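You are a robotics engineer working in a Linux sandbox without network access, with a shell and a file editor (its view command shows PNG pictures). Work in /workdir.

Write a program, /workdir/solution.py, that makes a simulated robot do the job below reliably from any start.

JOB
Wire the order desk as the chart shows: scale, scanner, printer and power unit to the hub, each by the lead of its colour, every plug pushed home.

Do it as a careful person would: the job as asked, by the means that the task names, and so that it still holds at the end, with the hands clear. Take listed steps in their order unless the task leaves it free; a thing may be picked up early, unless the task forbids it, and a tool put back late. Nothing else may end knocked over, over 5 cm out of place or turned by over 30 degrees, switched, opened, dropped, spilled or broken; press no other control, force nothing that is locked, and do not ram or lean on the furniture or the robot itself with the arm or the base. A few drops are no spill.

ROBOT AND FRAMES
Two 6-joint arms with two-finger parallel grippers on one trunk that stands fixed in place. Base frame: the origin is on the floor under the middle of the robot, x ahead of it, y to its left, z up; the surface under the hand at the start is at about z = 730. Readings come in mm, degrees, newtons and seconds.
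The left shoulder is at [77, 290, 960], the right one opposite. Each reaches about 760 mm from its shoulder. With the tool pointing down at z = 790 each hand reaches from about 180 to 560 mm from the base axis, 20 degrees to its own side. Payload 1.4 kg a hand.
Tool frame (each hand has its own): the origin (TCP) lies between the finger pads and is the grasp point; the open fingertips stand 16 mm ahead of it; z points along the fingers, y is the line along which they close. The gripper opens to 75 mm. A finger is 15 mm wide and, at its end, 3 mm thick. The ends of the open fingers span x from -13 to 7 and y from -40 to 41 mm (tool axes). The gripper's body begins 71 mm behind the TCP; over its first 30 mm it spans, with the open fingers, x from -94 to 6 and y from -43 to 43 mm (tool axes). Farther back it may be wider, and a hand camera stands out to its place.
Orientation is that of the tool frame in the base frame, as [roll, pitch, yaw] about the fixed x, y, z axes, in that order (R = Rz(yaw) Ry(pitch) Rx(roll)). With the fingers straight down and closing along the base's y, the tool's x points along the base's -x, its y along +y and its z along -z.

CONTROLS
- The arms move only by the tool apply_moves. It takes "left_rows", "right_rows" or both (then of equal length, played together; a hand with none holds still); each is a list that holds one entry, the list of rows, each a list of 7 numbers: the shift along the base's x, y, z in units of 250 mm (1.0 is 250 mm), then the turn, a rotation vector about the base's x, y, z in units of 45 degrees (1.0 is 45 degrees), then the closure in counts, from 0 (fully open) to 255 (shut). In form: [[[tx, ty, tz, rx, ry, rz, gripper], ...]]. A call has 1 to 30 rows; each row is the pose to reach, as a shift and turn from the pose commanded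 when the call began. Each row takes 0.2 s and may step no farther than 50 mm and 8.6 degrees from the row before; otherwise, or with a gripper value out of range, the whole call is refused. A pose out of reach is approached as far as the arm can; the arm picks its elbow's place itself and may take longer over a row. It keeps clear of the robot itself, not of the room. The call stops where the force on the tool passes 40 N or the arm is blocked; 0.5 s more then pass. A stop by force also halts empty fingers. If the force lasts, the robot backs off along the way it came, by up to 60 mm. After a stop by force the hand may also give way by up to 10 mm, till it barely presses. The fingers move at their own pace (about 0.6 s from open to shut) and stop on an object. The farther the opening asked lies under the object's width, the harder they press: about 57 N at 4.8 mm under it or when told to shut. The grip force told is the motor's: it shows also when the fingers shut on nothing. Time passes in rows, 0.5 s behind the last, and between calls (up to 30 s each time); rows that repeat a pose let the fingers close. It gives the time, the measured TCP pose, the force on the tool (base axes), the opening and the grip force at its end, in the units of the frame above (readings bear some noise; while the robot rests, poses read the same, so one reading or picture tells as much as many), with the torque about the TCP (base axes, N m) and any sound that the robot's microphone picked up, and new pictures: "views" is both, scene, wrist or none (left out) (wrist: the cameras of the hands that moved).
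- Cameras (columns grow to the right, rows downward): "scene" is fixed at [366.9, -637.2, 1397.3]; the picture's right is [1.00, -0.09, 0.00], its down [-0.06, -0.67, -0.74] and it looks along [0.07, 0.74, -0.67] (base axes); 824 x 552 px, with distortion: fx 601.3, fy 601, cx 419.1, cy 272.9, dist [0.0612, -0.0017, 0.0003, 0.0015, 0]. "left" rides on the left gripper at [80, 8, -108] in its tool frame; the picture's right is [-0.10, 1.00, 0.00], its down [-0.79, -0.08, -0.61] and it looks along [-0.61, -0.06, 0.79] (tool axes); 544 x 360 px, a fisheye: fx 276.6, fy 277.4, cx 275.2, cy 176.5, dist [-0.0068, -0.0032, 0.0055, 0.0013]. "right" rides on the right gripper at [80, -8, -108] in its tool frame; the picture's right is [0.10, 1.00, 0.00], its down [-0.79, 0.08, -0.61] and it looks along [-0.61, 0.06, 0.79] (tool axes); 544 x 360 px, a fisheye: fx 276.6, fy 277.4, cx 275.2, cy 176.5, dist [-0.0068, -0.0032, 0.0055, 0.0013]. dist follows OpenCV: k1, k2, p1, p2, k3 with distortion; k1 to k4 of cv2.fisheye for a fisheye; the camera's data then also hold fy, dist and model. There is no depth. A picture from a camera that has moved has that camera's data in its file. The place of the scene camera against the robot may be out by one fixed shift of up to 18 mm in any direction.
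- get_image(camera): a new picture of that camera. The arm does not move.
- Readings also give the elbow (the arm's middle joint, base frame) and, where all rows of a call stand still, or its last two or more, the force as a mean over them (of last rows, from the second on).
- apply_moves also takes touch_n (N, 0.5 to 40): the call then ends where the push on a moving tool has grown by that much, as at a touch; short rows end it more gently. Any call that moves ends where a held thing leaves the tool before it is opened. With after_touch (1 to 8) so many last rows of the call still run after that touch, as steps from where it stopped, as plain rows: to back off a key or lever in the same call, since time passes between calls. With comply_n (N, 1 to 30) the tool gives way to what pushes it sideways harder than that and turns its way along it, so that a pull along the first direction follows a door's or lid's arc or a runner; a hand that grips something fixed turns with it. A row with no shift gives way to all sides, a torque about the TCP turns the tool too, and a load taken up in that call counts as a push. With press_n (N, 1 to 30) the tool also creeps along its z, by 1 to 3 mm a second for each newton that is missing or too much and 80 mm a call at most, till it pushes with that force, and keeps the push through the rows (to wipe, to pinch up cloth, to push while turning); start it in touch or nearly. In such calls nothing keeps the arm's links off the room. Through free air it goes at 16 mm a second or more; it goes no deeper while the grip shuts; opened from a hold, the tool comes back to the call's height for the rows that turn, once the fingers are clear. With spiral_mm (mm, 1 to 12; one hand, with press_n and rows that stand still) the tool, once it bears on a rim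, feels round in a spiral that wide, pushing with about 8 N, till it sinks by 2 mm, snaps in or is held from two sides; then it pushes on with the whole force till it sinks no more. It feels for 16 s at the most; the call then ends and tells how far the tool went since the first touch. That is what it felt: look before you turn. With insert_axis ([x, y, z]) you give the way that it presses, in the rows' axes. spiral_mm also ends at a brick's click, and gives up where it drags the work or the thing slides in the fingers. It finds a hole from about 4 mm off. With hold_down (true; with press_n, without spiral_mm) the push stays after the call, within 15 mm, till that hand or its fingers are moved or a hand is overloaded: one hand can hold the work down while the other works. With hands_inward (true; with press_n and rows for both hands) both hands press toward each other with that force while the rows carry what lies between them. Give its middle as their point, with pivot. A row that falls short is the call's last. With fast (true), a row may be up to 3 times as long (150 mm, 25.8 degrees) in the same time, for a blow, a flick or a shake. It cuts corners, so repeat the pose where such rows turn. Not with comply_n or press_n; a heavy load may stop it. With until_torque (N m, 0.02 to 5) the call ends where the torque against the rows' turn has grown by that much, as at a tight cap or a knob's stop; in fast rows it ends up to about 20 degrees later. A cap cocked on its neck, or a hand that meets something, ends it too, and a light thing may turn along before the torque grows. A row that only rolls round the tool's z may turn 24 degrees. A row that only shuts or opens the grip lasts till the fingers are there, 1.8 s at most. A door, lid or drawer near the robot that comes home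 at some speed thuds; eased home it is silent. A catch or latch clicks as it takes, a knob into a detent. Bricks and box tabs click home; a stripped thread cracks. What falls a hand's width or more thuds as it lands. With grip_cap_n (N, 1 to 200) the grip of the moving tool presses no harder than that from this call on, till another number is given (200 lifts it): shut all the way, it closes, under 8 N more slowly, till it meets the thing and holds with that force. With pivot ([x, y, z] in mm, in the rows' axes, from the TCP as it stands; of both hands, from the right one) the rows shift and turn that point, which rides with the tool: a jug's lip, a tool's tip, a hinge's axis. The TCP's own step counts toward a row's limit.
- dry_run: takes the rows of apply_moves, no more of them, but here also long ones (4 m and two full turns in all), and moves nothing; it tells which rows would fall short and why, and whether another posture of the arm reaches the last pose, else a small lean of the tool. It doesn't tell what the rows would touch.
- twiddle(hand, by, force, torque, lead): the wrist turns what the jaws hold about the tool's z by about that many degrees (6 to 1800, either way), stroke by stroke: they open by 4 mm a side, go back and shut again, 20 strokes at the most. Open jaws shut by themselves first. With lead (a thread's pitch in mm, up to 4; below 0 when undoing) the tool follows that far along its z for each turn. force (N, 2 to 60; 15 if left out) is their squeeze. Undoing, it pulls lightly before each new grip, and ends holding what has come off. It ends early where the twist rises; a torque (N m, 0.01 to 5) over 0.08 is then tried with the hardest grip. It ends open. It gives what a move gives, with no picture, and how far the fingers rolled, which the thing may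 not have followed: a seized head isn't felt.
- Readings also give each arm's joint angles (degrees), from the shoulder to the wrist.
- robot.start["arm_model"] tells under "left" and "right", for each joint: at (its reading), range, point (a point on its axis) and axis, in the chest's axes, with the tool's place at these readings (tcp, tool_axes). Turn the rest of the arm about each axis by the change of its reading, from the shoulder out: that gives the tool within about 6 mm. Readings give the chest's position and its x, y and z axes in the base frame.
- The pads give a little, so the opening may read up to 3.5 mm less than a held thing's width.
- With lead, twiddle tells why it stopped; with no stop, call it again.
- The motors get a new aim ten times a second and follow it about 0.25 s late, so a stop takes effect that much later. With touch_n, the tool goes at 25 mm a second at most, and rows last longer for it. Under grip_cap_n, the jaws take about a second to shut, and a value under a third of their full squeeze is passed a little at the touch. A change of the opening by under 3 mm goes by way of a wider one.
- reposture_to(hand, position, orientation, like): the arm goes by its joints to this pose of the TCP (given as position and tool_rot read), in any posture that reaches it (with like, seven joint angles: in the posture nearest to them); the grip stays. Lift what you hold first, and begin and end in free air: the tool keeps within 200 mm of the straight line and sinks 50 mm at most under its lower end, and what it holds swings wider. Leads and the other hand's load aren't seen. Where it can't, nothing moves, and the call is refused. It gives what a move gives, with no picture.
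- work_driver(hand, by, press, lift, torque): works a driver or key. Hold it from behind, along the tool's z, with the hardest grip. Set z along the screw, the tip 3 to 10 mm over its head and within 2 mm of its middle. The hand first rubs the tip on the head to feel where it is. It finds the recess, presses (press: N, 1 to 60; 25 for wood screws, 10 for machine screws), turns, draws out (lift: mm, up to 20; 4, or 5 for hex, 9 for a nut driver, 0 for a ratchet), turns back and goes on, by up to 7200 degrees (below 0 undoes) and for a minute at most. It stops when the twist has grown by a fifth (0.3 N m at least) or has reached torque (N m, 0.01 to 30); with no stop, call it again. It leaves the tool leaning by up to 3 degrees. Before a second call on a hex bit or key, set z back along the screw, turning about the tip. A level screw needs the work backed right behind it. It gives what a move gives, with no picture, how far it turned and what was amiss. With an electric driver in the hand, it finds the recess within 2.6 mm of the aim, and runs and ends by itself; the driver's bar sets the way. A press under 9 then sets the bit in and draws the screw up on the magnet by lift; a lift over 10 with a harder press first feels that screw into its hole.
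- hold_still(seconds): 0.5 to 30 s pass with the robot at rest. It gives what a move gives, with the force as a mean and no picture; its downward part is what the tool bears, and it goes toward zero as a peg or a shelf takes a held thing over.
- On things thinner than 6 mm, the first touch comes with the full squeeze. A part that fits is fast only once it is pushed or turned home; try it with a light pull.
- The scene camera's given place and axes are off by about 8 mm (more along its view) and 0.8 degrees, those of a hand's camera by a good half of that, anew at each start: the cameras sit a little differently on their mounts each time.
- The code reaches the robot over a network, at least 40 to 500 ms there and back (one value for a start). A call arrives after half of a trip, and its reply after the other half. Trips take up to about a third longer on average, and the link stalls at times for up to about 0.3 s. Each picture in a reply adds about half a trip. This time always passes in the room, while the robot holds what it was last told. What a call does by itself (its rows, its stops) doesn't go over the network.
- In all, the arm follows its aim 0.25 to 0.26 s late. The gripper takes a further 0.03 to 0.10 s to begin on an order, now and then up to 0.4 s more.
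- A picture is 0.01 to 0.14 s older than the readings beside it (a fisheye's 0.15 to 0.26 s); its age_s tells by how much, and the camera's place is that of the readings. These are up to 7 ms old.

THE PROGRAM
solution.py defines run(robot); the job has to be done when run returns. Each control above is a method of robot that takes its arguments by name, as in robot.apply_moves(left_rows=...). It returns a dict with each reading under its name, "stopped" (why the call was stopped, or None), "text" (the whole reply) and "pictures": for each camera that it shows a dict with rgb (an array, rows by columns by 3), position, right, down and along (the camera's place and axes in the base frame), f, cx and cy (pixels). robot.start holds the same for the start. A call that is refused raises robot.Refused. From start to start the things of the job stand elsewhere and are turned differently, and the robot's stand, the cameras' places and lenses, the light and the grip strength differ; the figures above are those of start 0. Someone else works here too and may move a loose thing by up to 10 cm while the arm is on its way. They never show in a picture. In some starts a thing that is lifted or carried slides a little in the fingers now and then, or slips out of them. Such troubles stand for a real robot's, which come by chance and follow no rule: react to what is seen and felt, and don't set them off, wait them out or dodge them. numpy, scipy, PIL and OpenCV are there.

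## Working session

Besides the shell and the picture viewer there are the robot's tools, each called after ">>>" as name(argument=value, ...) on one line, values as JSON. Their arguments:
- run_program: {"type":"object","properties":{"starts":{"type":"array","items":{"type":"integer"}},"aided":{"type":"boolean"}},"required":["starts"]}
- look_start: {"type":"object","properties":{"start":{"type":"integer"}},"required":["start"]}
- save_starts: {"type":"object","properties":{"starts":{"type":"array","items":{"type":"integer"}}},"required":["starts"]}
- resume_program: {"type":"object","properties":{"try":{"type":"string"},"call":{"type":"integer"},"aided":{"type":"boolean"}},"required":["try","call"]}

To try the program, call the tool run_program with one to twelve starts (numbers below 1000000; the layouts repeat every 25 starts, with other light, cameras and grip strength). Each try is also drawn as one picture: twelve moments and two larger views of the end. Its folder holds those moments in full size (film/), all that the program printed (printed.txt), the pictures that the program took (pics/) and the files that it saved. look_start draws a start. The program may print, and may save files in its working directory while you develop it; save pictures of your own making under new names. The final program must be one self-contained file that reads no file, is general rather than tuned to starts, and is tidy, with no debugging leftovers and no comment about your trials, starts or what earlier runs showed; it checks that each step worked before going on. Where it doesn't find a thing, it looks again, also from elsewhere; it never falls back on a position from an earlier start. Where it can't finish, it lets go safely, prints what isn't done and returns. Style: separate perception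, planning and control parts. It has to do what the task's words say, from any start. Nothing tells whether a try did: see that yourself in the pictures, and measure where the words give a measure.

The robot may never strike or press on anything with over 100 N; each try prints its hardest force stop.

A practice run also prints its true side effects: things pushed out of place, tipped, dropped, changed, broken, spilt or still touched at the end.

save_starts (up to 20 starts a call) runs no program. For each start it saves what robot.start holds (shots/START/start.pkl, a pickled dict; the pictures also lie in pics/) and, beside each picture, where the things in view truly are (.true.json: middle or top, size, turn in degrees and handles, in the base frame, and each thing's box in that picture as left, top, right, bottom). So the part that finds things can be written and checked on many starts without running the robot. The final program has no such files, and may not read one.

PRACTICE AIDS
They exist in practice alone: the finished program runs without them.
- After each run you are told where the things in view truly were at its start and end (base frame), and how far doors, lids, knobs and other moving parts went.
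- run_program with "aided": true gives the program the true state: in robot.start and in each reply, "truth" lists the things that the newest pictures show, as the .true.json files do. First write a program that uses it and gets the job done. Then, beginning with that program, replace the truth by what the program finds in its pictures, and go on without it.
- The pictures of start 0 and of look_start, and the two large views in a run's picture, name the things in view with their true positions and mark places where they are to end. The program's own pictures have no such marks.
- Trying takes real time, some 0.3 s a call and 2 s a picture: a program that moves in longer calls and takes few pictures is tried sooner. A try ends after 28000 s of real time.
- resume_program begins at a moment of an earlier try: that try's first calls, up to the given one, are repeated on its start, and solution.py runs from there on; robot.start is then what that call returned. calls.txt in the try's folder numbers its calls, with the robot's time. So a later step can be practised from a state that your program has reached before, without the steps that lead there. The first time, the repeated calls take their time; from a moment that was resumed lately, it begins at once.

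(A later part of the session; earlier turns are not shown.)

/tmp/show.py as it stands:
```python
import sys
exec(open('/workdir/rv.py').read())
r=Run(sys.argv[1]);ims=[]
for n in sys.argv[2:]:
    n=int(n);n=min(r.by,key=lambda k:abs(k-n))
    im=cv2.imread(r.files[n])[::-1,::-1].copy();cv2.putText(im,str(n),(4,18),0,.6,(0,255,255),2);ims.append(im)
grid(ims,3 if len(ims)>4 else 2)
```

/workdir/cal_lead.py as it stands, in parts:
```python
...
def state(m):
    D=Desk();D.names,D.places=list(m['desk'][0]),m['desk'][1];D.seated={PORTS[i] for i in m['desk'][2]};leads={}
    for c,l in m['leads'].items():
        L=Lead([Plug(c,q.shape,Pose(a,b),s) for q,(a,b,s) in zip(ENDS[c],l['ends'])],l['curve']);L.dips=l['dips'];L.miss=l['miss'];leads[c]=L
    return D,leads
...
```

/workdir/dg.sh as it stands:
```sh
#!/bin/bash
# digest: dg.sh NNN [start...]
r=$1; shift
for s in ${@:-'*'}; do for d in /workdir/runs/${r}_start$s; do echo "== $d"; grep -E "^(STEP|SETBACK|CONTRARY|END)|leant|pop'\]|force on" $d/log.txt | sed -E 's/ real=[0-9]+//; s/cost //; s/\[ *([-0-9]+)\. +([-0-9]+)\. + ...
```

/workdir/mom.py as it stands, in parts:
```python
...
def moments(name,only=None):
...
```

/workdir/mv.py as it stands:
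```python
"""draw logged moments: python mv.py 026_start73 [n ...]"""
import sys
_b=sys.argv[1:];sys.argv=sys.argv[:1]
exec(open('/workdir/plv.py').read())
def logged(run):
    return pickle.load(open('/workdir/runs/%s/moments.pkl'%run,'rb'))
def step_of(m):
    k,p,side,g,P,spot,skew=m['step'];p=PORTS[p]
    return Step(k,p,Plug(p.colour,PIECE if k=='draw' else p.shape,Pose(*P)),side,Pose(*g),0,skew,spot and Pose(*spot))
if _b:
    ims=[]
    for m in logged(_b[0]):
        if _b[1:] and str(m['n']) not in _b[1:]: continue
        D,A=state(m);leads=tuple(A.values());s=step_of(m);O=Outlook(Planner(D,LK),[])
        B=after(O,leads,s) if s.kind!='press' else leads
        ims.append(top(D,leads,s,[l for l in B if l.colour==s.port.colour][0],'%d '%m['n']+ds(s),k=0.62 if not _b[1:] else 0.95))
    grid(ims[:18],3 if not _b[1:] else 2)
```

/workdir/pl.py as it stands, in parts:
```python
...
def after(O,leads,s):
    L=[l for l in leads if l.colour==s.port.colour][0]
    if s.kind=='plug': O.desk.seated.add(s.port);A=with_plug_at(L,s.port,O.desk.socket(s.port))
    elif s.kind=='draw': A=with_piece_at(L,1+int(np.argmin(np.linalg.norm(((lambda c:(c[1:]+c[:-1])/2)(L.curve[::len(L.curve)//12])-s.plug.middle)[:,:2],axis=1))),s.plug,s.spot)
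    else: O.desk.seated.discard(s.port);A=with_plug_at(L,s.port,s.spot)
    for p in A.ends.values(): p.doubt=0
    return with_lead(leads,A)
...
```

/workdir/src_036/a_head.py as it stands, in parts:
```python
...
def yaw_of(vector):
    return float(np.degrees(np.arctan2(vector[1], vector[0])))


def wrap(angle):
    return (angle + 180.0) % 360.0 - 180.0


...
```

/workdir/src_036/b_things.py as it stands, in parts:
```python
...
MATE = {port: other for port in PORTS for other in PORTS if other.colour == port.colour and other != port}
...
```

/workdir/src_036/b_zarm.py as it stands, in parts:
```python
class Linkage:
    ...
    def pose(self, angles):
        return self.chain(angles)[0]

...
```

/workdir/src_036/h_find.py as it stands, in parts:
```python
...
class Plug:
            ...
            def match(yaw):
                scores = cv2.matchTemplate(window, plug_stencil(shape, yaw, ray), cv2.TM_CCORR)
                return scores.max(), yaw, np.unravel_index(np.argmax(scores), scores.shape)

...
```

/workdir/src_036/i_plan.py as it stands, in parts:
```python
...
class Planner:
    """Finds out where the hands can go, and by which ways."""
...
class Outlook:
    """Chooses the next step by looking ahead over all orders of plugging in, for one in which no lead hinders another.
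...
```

```bash
cd /workdir && ./dg.sh 036 128 151 157 154 | cut -c1-210; grep GAPS runs/036_start128/log.txt; tail -60 runs/036_start128/log.txt | grep "look #" | cut -c1-60 | tail -10
```

```text
== /workdir/runs/036_start128
shove
#23 t=44 plug r/hub left tilt 46 0.3 (506,243) yaw 30 
#50 t=96 plug r/sca left tilt 50 0.5 (463,312) yaw 39 
#81 t=154 plug w/pow right tilt 42 0.0 (475,-64) yaw -6 
#108 t=199 plug w/hub right tilt 42 0.0 (490,13) yaw -3 
#137 t=247 plug y/hub left tilt 50 SKEW -15 1.6 (538,311) yaw 26 
   => the plug sits badly in the fingers
#157 t=280 plug b/hub left tilt 42 0.0 (440,-96) yaw 4 
#190 t=340 plug b/pri right tilt 42 0.8 (435,-196) yaw -49 
#212 t=376 plug y/sca left tilt 42 0.0 (461,473) yaw 1 
#235 t=416 move y/hub left tilt 35 11.9 (488,269) yaw 33 SPOT (481,302) cr6.5
   => the fingers do not get down to the plug
#247 t=440 draw y/hub left tilt 5 14.4 (389,247) yaw -50 SPOT (395,284) sr8.8
#263 t=472 draw y/hub left tilt 5 10.4 (386,261) yaw -59 SPOT (392,297) sr0.6
#279 t=506 draw y/hub left tilt 5 14.4 (380,257) yaw -65 SPOT (384,293) 
#295 t=539 plug y/hub left tilt 42 8.2 (488,233) yaw -1 cr7.5 sr14.0
   => the plug does not go in
#346 t=642 plug y/hub left tilt 42 1.9 (417,216) yaw -26 
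END t=704 {'snap': 8, 'pop': 0} []
== /workdir/runs/036_start151
#14 t=24 move b/hub right tilt 20 4.9 (353,-207) yaw 10 SPOT (379,-267) 
#34 t=84 plug r/sca left tilt 50 0.1 (405,-51) yaw -19 
#85 t=208 plug w/pow right tilt 42 0.1 (409,-85) yaw 2 sr2.5
#114 t=260 plug r/hub left tilt 46 2.5 (327,-80) yaw -67 cw0.6
   => the plug sits badly in the fingers
#138 t=305 plug w/hub right tilt 42 0.8 (384,-18) yaw 48 
#168 t=359 plug r/hub left tilt 46 0.7 (393,23) yaw -9 
#195 t=405 plug y/hub right tilt 42 0.0 (344,140) yaw -0 
#223 t=454 plug y/sca left tilt 42 1.2 (341,267) yaw 59 
#245 t=495 plug b/pri right tilt 42 0.8 (378,-384) yaw 10 
 #253 t=508 r 1 [369.9, -383.3, 739.9] F [1.0, 1.2, -0.2] gap 17.2 ['stopped in row 1 (right hand): the force on the too
   => the fingers do not hold the plug
#257 t=513 plug b/hub right tilt 42 1.1 (365,-268) yaw -5 
#281 t=554 plug b/pri right tilt 42 2.0 (367,-342) yaw -40 
END t=613 {'snap': 8, 'pop': 0} []
== /workdir/runs/036_start157
#17 t=22 move y/sca left tilt 5 5.8 (291,187) yaw 12 SPOT (367,185) 
#36 t=53 plug r/sca left tilt 50 0.0 (406,117) yaw 10 
#99 t=156 plug w/pow right tilt 42 0.0 (418,-91) yaw -6 
#129 t=197 plug w/hub right tilt 42 0.7 (424,-32) yaw 46 
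#159 t=239 plug y/sca left tilt 42 0.7 (356,183) yaw 11 
#199 t=297 move y/hub left tilt 35 4.0 (333,17) yaw 14 SPOT (410,-29) 
#222 t=327 plug r/hub left tilt 46 0.0 (453,24) yaw -3 
#255 t=373 plug y/hub right tilt 42 0.0 (400,-29) yaw -10 
#279 t=402 plug b/pri right tilt 42 0.1 (427,-435) yaw 14 
#303 t=435 draw b/hub right tilt 5 6.0 (293,-182) yaw 79 SPOT (295,-217) 
#315 t=460 move b/hub left tilt 35 16.6 (422,-180) yaw -25 SPOT (390,-160) cw11.6
   => the fingers do not get down to the plug
#326 t=485 draw b/hub right tilt 5 10.6 (296,-179) yaw 83 SPOT (361,-232) 
#338 t=511 move b/hub right tilt 35 17.2 (456,-165) yaw -12 SPOT (410,-165) cw11.0
#356 t=537 plug b/hub right tilt 42 0.2 (396,-166) yaw -2 sw14.0
 #364 t=552 r 1 [388.7, -162.3, 746.8] F [1.3, 1.0, -1.0] gap 18.2 ['stopped in row 1 (right hand): the force on the too
   => the fingers do not hold the plug
#368 t=556 plug b/hub left tilt 42 2.8 (397,-166) yaw -2 sw14.0
#410 t=619 press w/pow right tilt 42 0.0 (472,-193) yaw 0 
END t=656 {'snap': 8, 'pop': 0} []
== /workdir/runs/036_start154
shove
 #34 t=56 l 10 [504.7, 408.2, 778.0] F [-0.1, -0.4, -0.9] gap 0.0 ['stopped in row 7 (left hand): the force on the tool 
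shove
shove
#84 t=145 plug r/hub left tilt 46 0.4 (411,144) yaw -19 
#123 t=202 plug r/sca left tilt 50 0.1 (471,239) yaw 14 
#163 t=262 move y/sca left tilt 35 4.4 (452,459) yaw 2 SPOT (478,446) 
#184 t=290 plug w/hub right tilt 42 0.0 (484,44) yaw 7 
#214 t=331 plug w/pow right tilt 42 0.0 (494,-30) yaw -0 
#244 t=372 plug y/hub left tilt 42 0.1 (458,282) yaw 7 
   => the plug sits badly in the fingers
#266 t=401 plug y/hub left tilt 42 2.7 (453,287) yaw 3 
#301 t=450 plug y/sca left tilt 50 1.0 (460,417) yaw 54 
#328 t=490 plug b/hub left tilt 42 0.0 (358,41) yaw 2 
#353 t=526 plug b/pri right tilt 42 0.8 (369,-131) yaw -44 
END t=571 {'snap': 8, 'pop': 0} []
GAPS r/hub 0.1 y/sca 0.2 r/sca 0.3 w/hub 0.2 y/hub 0.7 w/pow 0.0 b/hub 0.1 b/pri -0.6
   look #355 l {'hub': 3, 'scanner': 10, 'power': 3, 'scale'
   look #359 l {'hub': 15, 'scanner': 4, 'power': 7, 'printe
   look #361 l {'hub': 16, 'scanner': 8, 'power': 4, 'scale'
   look #372 l {'hub': 17, 'scanner': 6, 'scale': 16} [-2.54
   look #374 l {'hub': 11, 'scanner': 8, 'power': 5, 'printe
   look #376 l {'hub': 14, 'scanner': 3, 'power': 6, 'printe
   look #378 l {'hub': 15, 'scanner': 8, 'printer': 3, 'scal
   look #381 r {'hub': 12, 'scanner': 5, 'power': 5, 'printe
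   look #383 r {'hub': 20, 'scanner': 3, 'power': 2, 'printe
```

```bash
cd /workdir && python /tmp/show.py 036_start128 135 155 233 293 374 376 && cp v/a.png v/b.png && python mv.py 036_start128 137 157 235 247 295 346; sed -n '/^STEP #137/,/CHECKPOINT/p' runs/036_start128/log.txt | cut -c1-170; sed -n '/^STEP #346/,/CHECKPOINT/p' runs/036_start128/log.txt | tail -22 | cut -c1-170
```

```text
STEP #137 t=247 real=467 plug y/hub left tilt 50 SKEW -15 cost 1.6 [538. 311. 735.] yaw 26   
    #138 t=251 l 8 [498.0, 302.2, 772.6] F [-0.5, 1.3, 0.0] gap 28.1 
   look #139 l {'hub': 18, 'scanner': 11, 'scale': 17} [-1.73 -1.86 -1.79 -0.6   1.1   5.93]
  sight (0.83, array([0.34, 0.2 , 0.01]), 'yaw 26.5 pitch 0.1 roll 0.3')
    #140 t=254 l 2 [509.2, 304.3, 755.5] F [-0.9, -1.0, 1.1] gap 28.1 
    #141 t=255 l 3 [520.5, 305.0, 746.5] F [-0.1, -0.6, -0.1] gap 28.1 
   look #142 l {'hub': 7, 'scanner': 9, 'scale': 16} [-1.77 -1.83 -2.   -0.23 -0.91  6.27]
  closer (0.95, array([0.26, 0.14, 0.  ]))
    #143 t=258 l 6 [526.1, 308.8, 740.1] F [-0.5, 0.1, 2.0] gap 28.1 
    #144 t=259 l 2 [526.6, 308.8, 739.9] F [0.0, -0.1, 1.2] gap 28.1 
  down [ 0.52 -0.33  1.29] pitch 0.9
    #145 t=260 l 1 [528.3, 308.5, 740.1] F [-0.7, -0.2, 2.5] gap 15.8 
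   look #146 l {'hub': 6, 'scanner': 10, 'scale': 14} [-1.73 -1.88 -1.93  0.1  -1.06  6.16]
  taken gap 15.8 share 0.82 vs plan [-2.7 -0.  -3.4] [0.4 5.2 0.4] vs guess [-0.1 -0.  -1.7] [0.4 4.4 0.4]
    #147 t=263 l 5 [502.3, 304.0, 759.0] F [1.4, 0.1, -1.5] gap 15.8 
SETBACK the plug sits badly in the fingers
    #148 t=267 l 8 [434.0, 324.3, 759.6] F [-1.5, -0.4, 1.0] gap 15.8 
   look #149 l {'hub': 28, 'scanner': 11, 'scale': 24} [-1.52 -2.1  -1.94 -1.22 -1.18  7.87]
    #150 t=269 l 3 [437.8, 322.8, 743.9] F [-0.8, 0.5, 1.6] gap 15.8 
    #151 t=271 l 3 [437.3, 324.0, 738.4] F [-0.7, -0.2, 1.1] gap 15.8 
    #152 t=272 l 1 [437.5, 324.1, 738.1] F [0.0, -0.1, 0.7] gap 27.7 
    #153 t=274 l 5 [431.8, 323.4, 777.6] F [0.2, -0.5, -0.7] gap 27.7 
CHECKPOINT 153
    #360 t=665 l 5 [495.6, 120.0, 779.9] F [-1.3, 0.6, 0.4] gap 15.8 
   look #361 l {'hub': 16, 'scanner': 8, 'power': 4, 'scale': 11} [-1.88 -0.81 -1.61 -1.49  0.75  3.18]
  load gap 15.8 tight 0.88 [-0.  -0.2 -0.2] [ 0.2 -0.1 -0.3] moved 0.3 loose 0.80 [-5.4 -0.1 -2.9] [ 0.   9.2 -1. ]
  before [-11.36  -2.06   0.26] room 7.5
    #362 t=668 l 8 [507.8, 123.1, 777.8] F [0.1, -1.1, -0.5] gap 15.8 
  touch [0. 0.] [ 1.01  1.65 -1.42] promise 0.22
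    #363 t=670 l 4 [511.5, 122.7, 779.3] F [-4.8, -0.9, 0.6] gap 15.8 
   try [3.53 1.14 0.39]
    #364 t=672 l 6 [517.5, 123.0, 780.4] F [-13.4, 0.3, 1.3] gap 15.8 
   home [7.34 1.8  1.81] False
    #365 t=675 l 9 [515.0, 121.8, 779.2] F [-0.2, -0.1, 0.2] gap 15.8 ['stopped in row 9 (left hand): the arm was blocked; the commanded pose is now the measured one']
   rock [ 8.12  0.32 -0.24] False
    #366 t=678 l 9 [515.2, 121.7, 779.1] F [0.3, -0.1, -2.4] gap 15.8 ['heard: snap', 'stopped in row 9 (left hand): the arm was blocked; the commanded pose is now the me
   rock [ 8.41  0.3  -0.13] True
    #367 t=680 l 5 [518.9, 123.1, 781.1] F [-17.1, 2.4, -0.2] gap 15.8 
   again [8.63 1.95 2.26]
    #368 t=682 l 5 [515.1, 121.2, 778.8] F [-4.3, 0.6, 2.2] gap 15.8 
   relaxed [ 8.33 -0.32 -0.37]
ENTERED left USB-A [ 1.01  1.65 -1.42]
    #369 t=683 l 1 [517.9, 122.6, 779.6] F [-0.1, -0.1, -0.3] gap 27.7 
    #370 t=685 l 5 [499.1, 123.6, 814.2] F [1.3, 0.2, -1.9] gap 27.7 
CHECKPOINT 370
```

View /workdir/v/b.png

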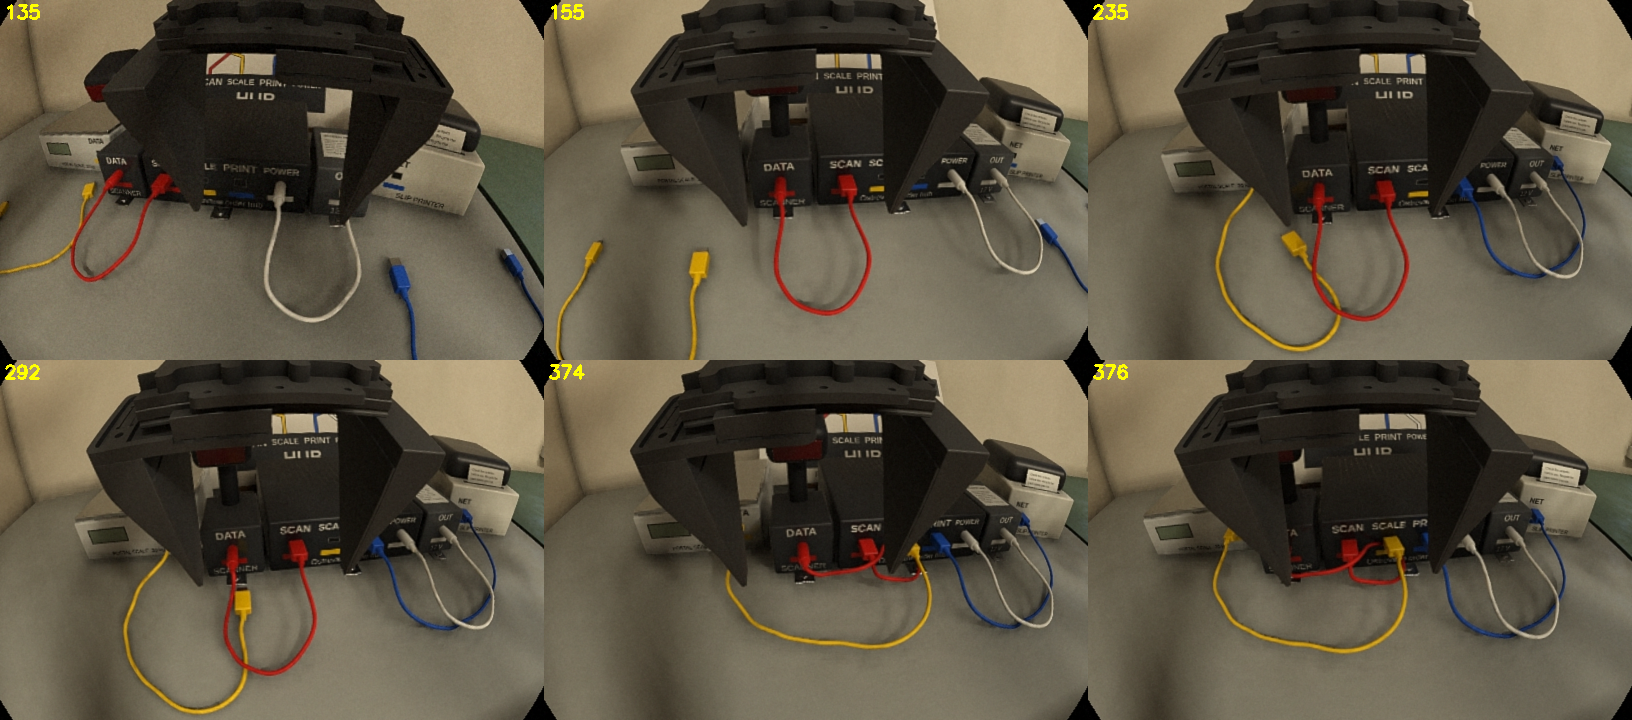

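View /workdir/v/a.png

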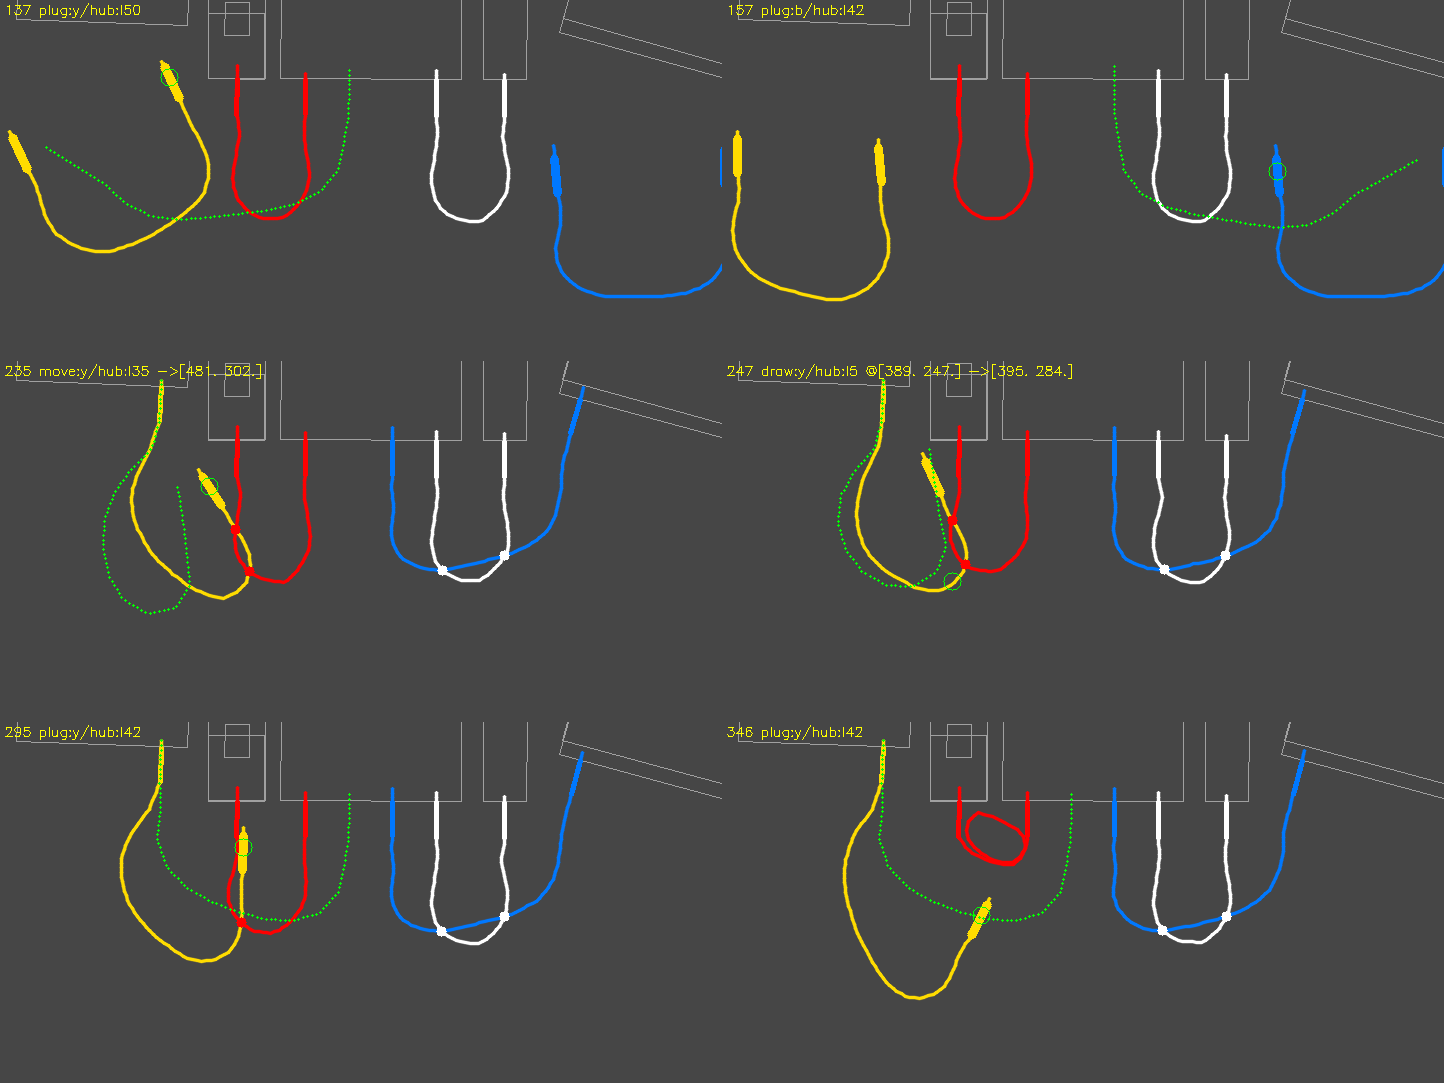

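```bash
cd /workdir && cat mv.py | head -40; grep -B1 "^STEP" runs/036_start128/log.txt | grep options | sed -n 7,13p | cut -c1-300; cat cal_lead.py | head -60
```

```text
"""draw logged moments: python mv.py 026_start73 [n ...]"""
import sys
_b=sys.argv[1:];sys.argv=sys.argv[:1]
exec(open('/workdir/plv.py').read())
def logged(run):
    return pickle.load(open('/workdir/runs/%s/moments.pkl'%run,'rb'))
def step_of(m):
    k,p,side,g,P,spot,skew=m['step'];p=PORTS[p]
    return Step(k,p,Plug(p.colour,PIECE if k=='draw' else p.shape,Pose(*P)),side,Pose(*g),0,skew,spot and Pose(*spot))
if _b:
    ims=[]
    for m in logged(_b[0]):
        if _b[1:] and str(m['n']) not in _b[1:]: continue
        D,A=state(m);leads=tuple(A.values());s=step_of(m);O=Outlook(Planner(D,LK),[])
        B=after(O,leads,s) if s.kind!='press' else leads
        ims.append(top(D,leads,s,[l for l in B if l.colour==s.port.colour][0],'%d '%m['n']+ds(s),k=0.62 if not _b[1:] else 0.95))
    grid(ims[:18],3 if not _b[1:] else 2)
 options rest 1.9 [] p:b/pri:r42=1.6(0.8) p:y/sca:l42=1.9(0.0) p:y/hub:l42=2.7(0.7)
 options rest 1.1 [] p:y/sca:l42=1.1(0.0) p:y/hub:l42=1.9(0.7)
 options rest 17.3 ['y/hub'] m:y/hub:l35=12.7(11.9) d:y/hub:l20=14.6(12.8) p:y/hub:l42=19.5(9.8) u:r/sca:l50=23.9(7.4) u:y/sca:l42=34.7(7.8) u:r/hub:l46=34.8(7.5)
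 options rest 18.6 ['y/hub'] d:y/hub:l5=22.1(14.4) p:y/hub:l42=23.5(14.0) u:r/sca:l50=33.8(7.4) u:r/hub:l46=36.0(7.7) u:y/sca:l42=36.5(7.8)
 options rest 19.2 ['y/hub'] d:y/hub:l5=23.1(10.4) u:r/sca:l50=23.4(7.6) u:r/hub:l46=23.9(7.5) u:y/sca:l42=36.1(7.8)
 options rest 18.4 ['y/hub'] d:y/hub:l5=23.7(14.4) u:r/sca:l50=24.1(7.6) u:y/sca:l42=35.7(7.5) u:r/hub:l46=35.7(7.6)
 options rest 18.1 ['y/hub'] p:y/hub:l42=21.9(8.2) u:r/hub:l46=23.8(8.0) u:r/sca:l50=25.1(7.6) m:y/hub:l35=28.1(22.4) d:y/hub:l20=30.1(29.4) u:y/sca:l42=35.8(7.5)
exec(open('/workdir/mom.py').read())
R=pickle.load(open('/workdir/moments.pkl','rb'))
def state(m):
    D=Desk();D.names,D.places=list(m['desk'][0]),m['desk'][1];D.seated={PORTS[i] for i in m['desk'][2]};leads={}
    for c,l in m['leads'].items():
        L=Lead([Plug(c,q.shape,Pose(a,b),s) for q,(a,b,s) in zip(ENDS[c],l['ends'])],l['curve']);L.dips=l['dips'];L.miss=l['miss'];leads[c]=L
    return D,leads
NM={nm(p):p for p in PORTS}
def transitions():
  T=[]
  for run in R:
    for a,b in zip(run,run[1:]):
        w=a['line'].split();kind,p=w[4],NM[w[5]]
        (DA,A),(DB,B)=state(a),state(b);c=p.colour
        if c not in A or c not in B or not DA.knows(p) or min(q.score for L in(A[c],B[c]) for q in L.ends.values())==0: continue
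        if kind=='plug' and p in DB.seated: T.append(('second' if MATE[p] in DA.seated else 'first',a['run'][-2:],a['n'],p,A[c],B[c],DA.socket(p)))
        if kind in('move','unplug') and p not in DB.seated:
            s=np.array(re.search(r'SPOT \[(.*?)\]',a['line'])[1].split(),float);g=Pose(DA.socket(p).R,s)
            if np.linalg.norm(B[c].ends[p].pose.p-s)<30: T.append(('move',a['run'][-2:],a['n'],p,A[c],B[c],g))
  return T
```

```bash
cd /workdir && cat > /tmp/st2.py <<'EOF'
import sys,glob,os
sys.argv=sys.argv[:1]
exec(open('/workdir/mv.py').read())
T=[]
for d in sorted(glob.glob('/workdir/runs/0[23]*_start*')):
    run=d.split('/')[-1]
    if int(run[:3])<26 or not os.path.exists(d+'/moments.pkl'): continue
    M=logged(run);txt=open(d+'/log.txt').read()
    bl={int(re.match(r'STEP #(\d+)',b)[1]):b.split('CHECKPOINT')[0] for b in re.split(r'(?m)^(?=STEP #)',txt)[1:]}
    for a,b in zip(M,M[1:]):
        try: s=step_of(a);(DA,A),(DB,B)=state(a),state(b)
        except Exception as e: continue
        c=s.port.colour
        if 'SETBACK' in bl[a['n']] or s.kind=='press' or min(q.score for L in(A[c],B[c]) for q in L.ends.values())==0: continue
        T.append((run,a['n'],a,b))
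pickle.dump(T,open('/tmp/trans.pkl','wb'));print(len(T))
EOF
python /tmp/st2.py; cat > /tmp/st3.py <<'EOF'
import sys
sys.argv=sys.argv[:1]
exec(open('/workdir/mv.py').read())
T=pickle.load(open('/tmp/trans.pkl','rb'))
def rows():
  out=[]
  for run,n,a,b in T:
    s=step_of(a);(DA,A),(DB,B)=state(a),state(b);c=s.port.colour
    q=s.port if s.kind=='draw' else MATE[s.port]
    if q in DA.seated: continue
    P=[l for l in after(Outlook(Planner(DA,LK),[]),tuple(A.values()),s) if l.colour==c][0].ends[q]
    p0,p1=A[c].ends[q],B[c].ends[q]
    out.append((s.kind,nm(s.port),run[-7:],n,(P.middle-p0.middle)[:2],(p1.middle-p0.middle)[:2],wrap(yaw_of(p1.pose.R[:,0])-yaw_of(P.pose.R[:,0]))))
  return out
if __name__=='__main__':
  O=rows()
  for kind in('plug','move','unplug','draw'):
    r=[x for x in O if x[0]==kind];e=np.array([np.linalg.norm(x[4]-x[5]) for x in r]);mv=np.array([np.linalg.norm(x[4]) for x in r])
    for lo,hi in((0,5),(5,20),(20,50),(50,999)):
        k=(mv>=lo)&(mv<hi)
        if k.any(): print(kind,lo,hi,k.sum(),'err pct 50/80/95',np.percentile(e[k],[50,80,95]).round(0))
  for x in O:
    if np.linalg.norm(x[4]-x[5])>25 or x[0]=='draw': print(*x[:4],'pred',x[4].round(0),'true',x[5].round(0),'dyaw %.0f'%x[6])
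EOF
python /tmp/st3.py
```

```text
430
```

```bash
cd /workdir && sed -i "s/^if __name__=='__main__':/if 1:/" /tmp/st3.py && python /tmp/st3.py
```

```text
plug 0 5 44 err pct 50/80/95 [2. 4. 5.]
plug 5 20 76 err pct 50/80/95 [ 4.  7. 14.]
plug 20 50 54 err pct 50/80/95 [ 4. 13. 21.]
plug 50 999 20 err pct 50/80/95 [12. 33. 70.]
move 0 5 37 err pct 50/80/95 [1. 3. 4.]
move 5 20 4 err pct 50/80/95 [ 8. 17. 23.]
move 20 50 2 err pct 50/80/95 [ 9. 12. 14.]
move 50 999 1 err pct 50/80/95 [22. 22. 22.]
unplug 5 20 2 err pct 50/80/95 [43. 62. 72.]
unplug 20 50 1 err pct 50/80/95 [22. 22. 22.]
draw 5 20 5 err pct 50/80/95 [19. 47. 56.]
draw 20 50 9 err pct 50/80/95 [12. 34. 50.]
draw 50 999 8 err pct 50/80/95 [25. 37. 53.]
draw b/hub start50 453 pred [-62.  56.] true [-83. 111.] dyaw 68
draw b/hub start57 234 pred [5. 6.] true [22. 63.] dyaw 24
draw b/hub start65 17 pred [  4. -46.] true [  4. -54.] dyaw -7
plug w/pow start70 207 pred [  21. -100.] true [ 15. -10.] dyaw -20
draw w/hub start70 232 pred [ 32. -88.] true [  7. -55.] dyaw 59
draw b/pri start70 309 pred [-20.   6.] true [11.  6.] dyaw 22
plug w/hub start73 39 pred [ 41. -47.] true [  2. -35.] dyaw -17
plug r/hub start73 124 pred [27. 62.] true [-5.  1.] dyaw 23
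unplug r/hub start73 176 pred [ 7. 15.] true [-43. -40.] dyaw 60
draw b/hub start74 72 pred [-61. -36.] true [-61. -25.] dyaw 8
draw b/hub start75 293 pred [-42.   4.] true [-46.  12.] dyaw 4
draw y/sca start79 316 pred [-28.  13.] true [-26.  18.] dyaw 11
draw y/sca start79 608 pred [-55.   8.] true [-25.   3.] dyaw 24
draw y/sca start79 647 pred [-33. -25.] true [-38. -14.] dyaw 11
draw y/sca start79 745 pred [40. 32.] true [47.  6.] dyaw -9
draw y/sca start79 784 pred [ 4. 25.] true [ 0. 38.] dyaw 12
draw b/hub start89 328 pred [-30.  30.] true [ 8. 34.] dyaw 6
draw b/hub tart132 198 pred [5. 6.] true [20. 47.] dyaw 24
draw y/hub tart137 367 pred [-2. 66.] true [-3. 61.] dyaw 14
plug b/hub tart128 157 pred [-9. 51.] true [-14.  77.] dyaw 11
plug y/sca tart128 212 pred [  8. -22.] true [ 37. -55.] dyaw 2
draw y/hub tart128 247 pred [ 5. -1.] true [  2. -20.] dyaw -3
draw y/hub tart128 263 pred [-7.  1.] true [-9. -7.] dyaw 9
draw y/hub tart128 279 pred [-8.  2.] true [-8. -9.] dyaw 7
plug y/hub tart136 83 pred [-16. -72.] true [ -24. -124.] dyaw -22
move w/hub tart145 44 pred [-0.  0.] true [  59. -101.] dyaw -29
draw w/pow tart145 116 pred [43.  6.] true [42.  3.] dyaw -5
draw b/pri tart145 194 pred [-7. 85.] true [-6. 81.] dyaw 2
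plug w/hub tart148 126 pred [  63. -108.] true [ 90. -94.] dyaw 21
draw b/hub tart157 303 pred [28.  7.] true [39. 63.] dyaw 16
draw b/hub tart157 326 pred [54. 22.] true [34. 14.] dyaw 2
```

```bash
cd /workdir && python mv.py 036_start157 17 99 129 279 303 315 326 356; grep -B1 "^STEP" runs/036_start157/log.txt | grep options | cut -c1-250; cat >> /tmp/st1.py <<'EOF'
import numpy as np
Y=[]
for f in sorted(glob.glob('/workdir/runs/0[23]*_start*/log.txt')):
    if int(f.split('/')[-2][:3])<22 or '029_start79' in f: continue
    for blk in re.split(r'(?m)^(?=STEP #)',open(f).read())[1:]:
        head=blk.split('\n')[0]
        if head.split()[4]!='plug' or re.search(r' [cs][rwyb]\d',head): continue
        sb=re.findall(r'SETBACK (.*)',blk.split('CHECKPOINT')[0]);Y.append((abs(int(re.search(r'yaw (-?\d+)',head)[1])),sb[0][:22] if sb else ''))
for lo,hi in((0,15),(15,30),(30,50),(50,65),(65,181)):
    r=[s for y,s in Y if lo<=y<hi];print('YAW',lo,hi,len(r),dict(collections.Counter(s for s in r if s)))
EOF
python /tmp/st1.py | grep YAW | cut -c1-330
```

```text
 options rest 10.8 ['y/sca'] m:y/sca:l5=9.8(5.8) d:y/sca:l5=10.2(7.0) p:r/sca:l50=10.8(0.0) p:w/pow:r42=10.8(0.0) p:b/pri:r42=10.8(0.1) p:r/hub:l46=12.1(0.0) p:w/hub:r42=22.0(0.0) p:b/hub:r42=37.0(1.0)
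 options rest 4.0 [] p:r/sca:l50=4.0(0.0) p:w/pow:r42=4.0(0.0) p:b/pri:r42=4.0(0.1) p:y/sca:l42=4.0(0.7) p:r/hub:l46=5.3(0.0) p:w/hub:r42=15.2(0.0) p:b/hub:r42=30.1(1.0)
 options rest 3.7 [] p:w/pow:r42=3.7(0.0) p:b/pri:r42=3.7(0.1) p:y/sca:l42=3.7(0.7) p:r/hub:l46=3.9(0.0) p:w/hub:r42=14.9(0.0) p:b/hub:r42=29.9(1.0)
 options rest 3.9 [] p:w/hub:r42=3.6(0.7) p:b/pri:r42=3.9(0.1) p:y/sca:l42=3.9(0.7) p:r/hub:l46=4.2(0.0) p:b/hub:r42=19.5(1.0)
 options rest 3.1 [] p:y/sca:l42=3.1(0.7) p:b/pri:r42=3.1(0.1) p:r/hub:l46=3.3(0.0) p:b/hub:r42=3.8(1.0)
 options rest 7.6 ['y/hub'] m:y/hub:l35=5.4(4.0) d:y/hub:l5=7.6(6.1) p:b/pri:r42=7.6(0.1) p:b/hub:r42=8.3(1.0) p:r/hub:l46=8.6(0.0)
 options rest 1.5 [] p:r/hub:l46=1.2(0.0) p:y/hub:r42=1.4(0.0) p:b/pri:r42=1.5(0.1) p:b/hub:r42=2.2(1.0)
 options rest 1.4 [] p:y/hub:r42=1.1(0.0) p:b/pri:r42=1.4(0.1) p:b/hub:r42=2.1(1.0)
 options rest 1.4 [] p:b/pri:r42=1.4(0.1) p:b/hub:r42=2.1(1.0)
 options rest 11.5 ['b/hub'] d:b/hub:r5=8.5(6.0) u:w/pow:r42=10.8(7.4) p:b/hub:r42=11.2(2.0) u:b/pri:r42=11.7(7.8) m:b/hub:l35=16.3(15.7) u:w/hub:r42=28.3(7.3) d:b/pri:r5=28.5(5.6)
 options rest 18.8 ['b/hub'] m:b/hub:l35=17.8(16.6) d:b/hub:r5=20.6(19.2) d:b/pri:r5=22.3(6.2) p:b/hub:r46=24.2(10.5) u:b/pri:r42=24.7(7.7) u:w/pow:r42=25.8(8.1) u:w/hub:r42=34.7(8.1)
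 options rest 19.8 ['b/hub'] d:b/hub:r5=20.8(10.6) d:b/pri:r5=21.9(5.9) u:b/pri:r42=25.6(7.3) m:b/hub:r35=26.4(22.8) p:b/hub:r42=27.1(13.4) u:w/hub:r42=36.2(8.1) u:w/pow:r42=36.2(7.3)
 options rest 17.4 ['b/hub'] m:b/hub:r35=18.3(17.2) p:b/hub:r50=19.9(6.2) d:b/hub:r5=22.4(20.5) u:w/hub:r42=22.7(8.0) u:w/pow:r42=23.7(7.5) u:b/pri:r42=34.0(7.3) d:b/pri:r5=38.5(10.5)
 options rest 14.2 ['b/hub'] p:b/hub:r42=13.9(0.2) u:w/pow:r42=15.3(7.8) d:b/hub:r5=16.6(14.9) u:w/hub:r42=18.0(8.1) m:b/hub:l35=22.9(22.3) u:b/pri:r42=31.2(7.2) d:b/pri:r5=40.6(12.4)
 options rest 16.3 ['b/hub'] p:b/hub:l42=16.5(2.8) d:b/hub:r5=17.5(14.9) u:w/pow:r42=18.0(7.8) u:w/hub:r42=20.6(8.1) m:b/hub:l35=25.5(24.3) u:b/pri:r42=33.3(7.2) d:b/pri:r5=40.8(13.2)
YAW 0 15 305 {'the plug is out of rea': 4, 'the plug sits badly in': 9, 'the plug has slid in t': 8, 'the fingers do not hol': 2, 'the plug is not where ': 8, 'the fingers do not get': 1, 'the plug does not go i': 2}
YAW 15 30 168 {'the plug is not where ': 5, 'the fingers do not get': 3, 'the plug sits badly in': 8, 'the fingers do not hol': 2, 'the plug has slid in t': 8, 'something is in the ha': 1, 'the plug does not go i': 1}
YAW 30 50 101 {'the plug is out of rea': 4, 'the plug is not where ': 7, 'the fingers do not get': 1, 'the plug sits badly in': 2, 'the plug has slid in t': 2, 'the plug does not go i': 2, 'the fingers do not hol': 1}
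YAW 50 65 54 {'the plug has slid in t': 3, 'the plug is out of rea': 4, 'the plug is not where ': 1}
YAW 65 181 16 {'the plug is not where ': 5, 'the plug sits badly in': 1}
```

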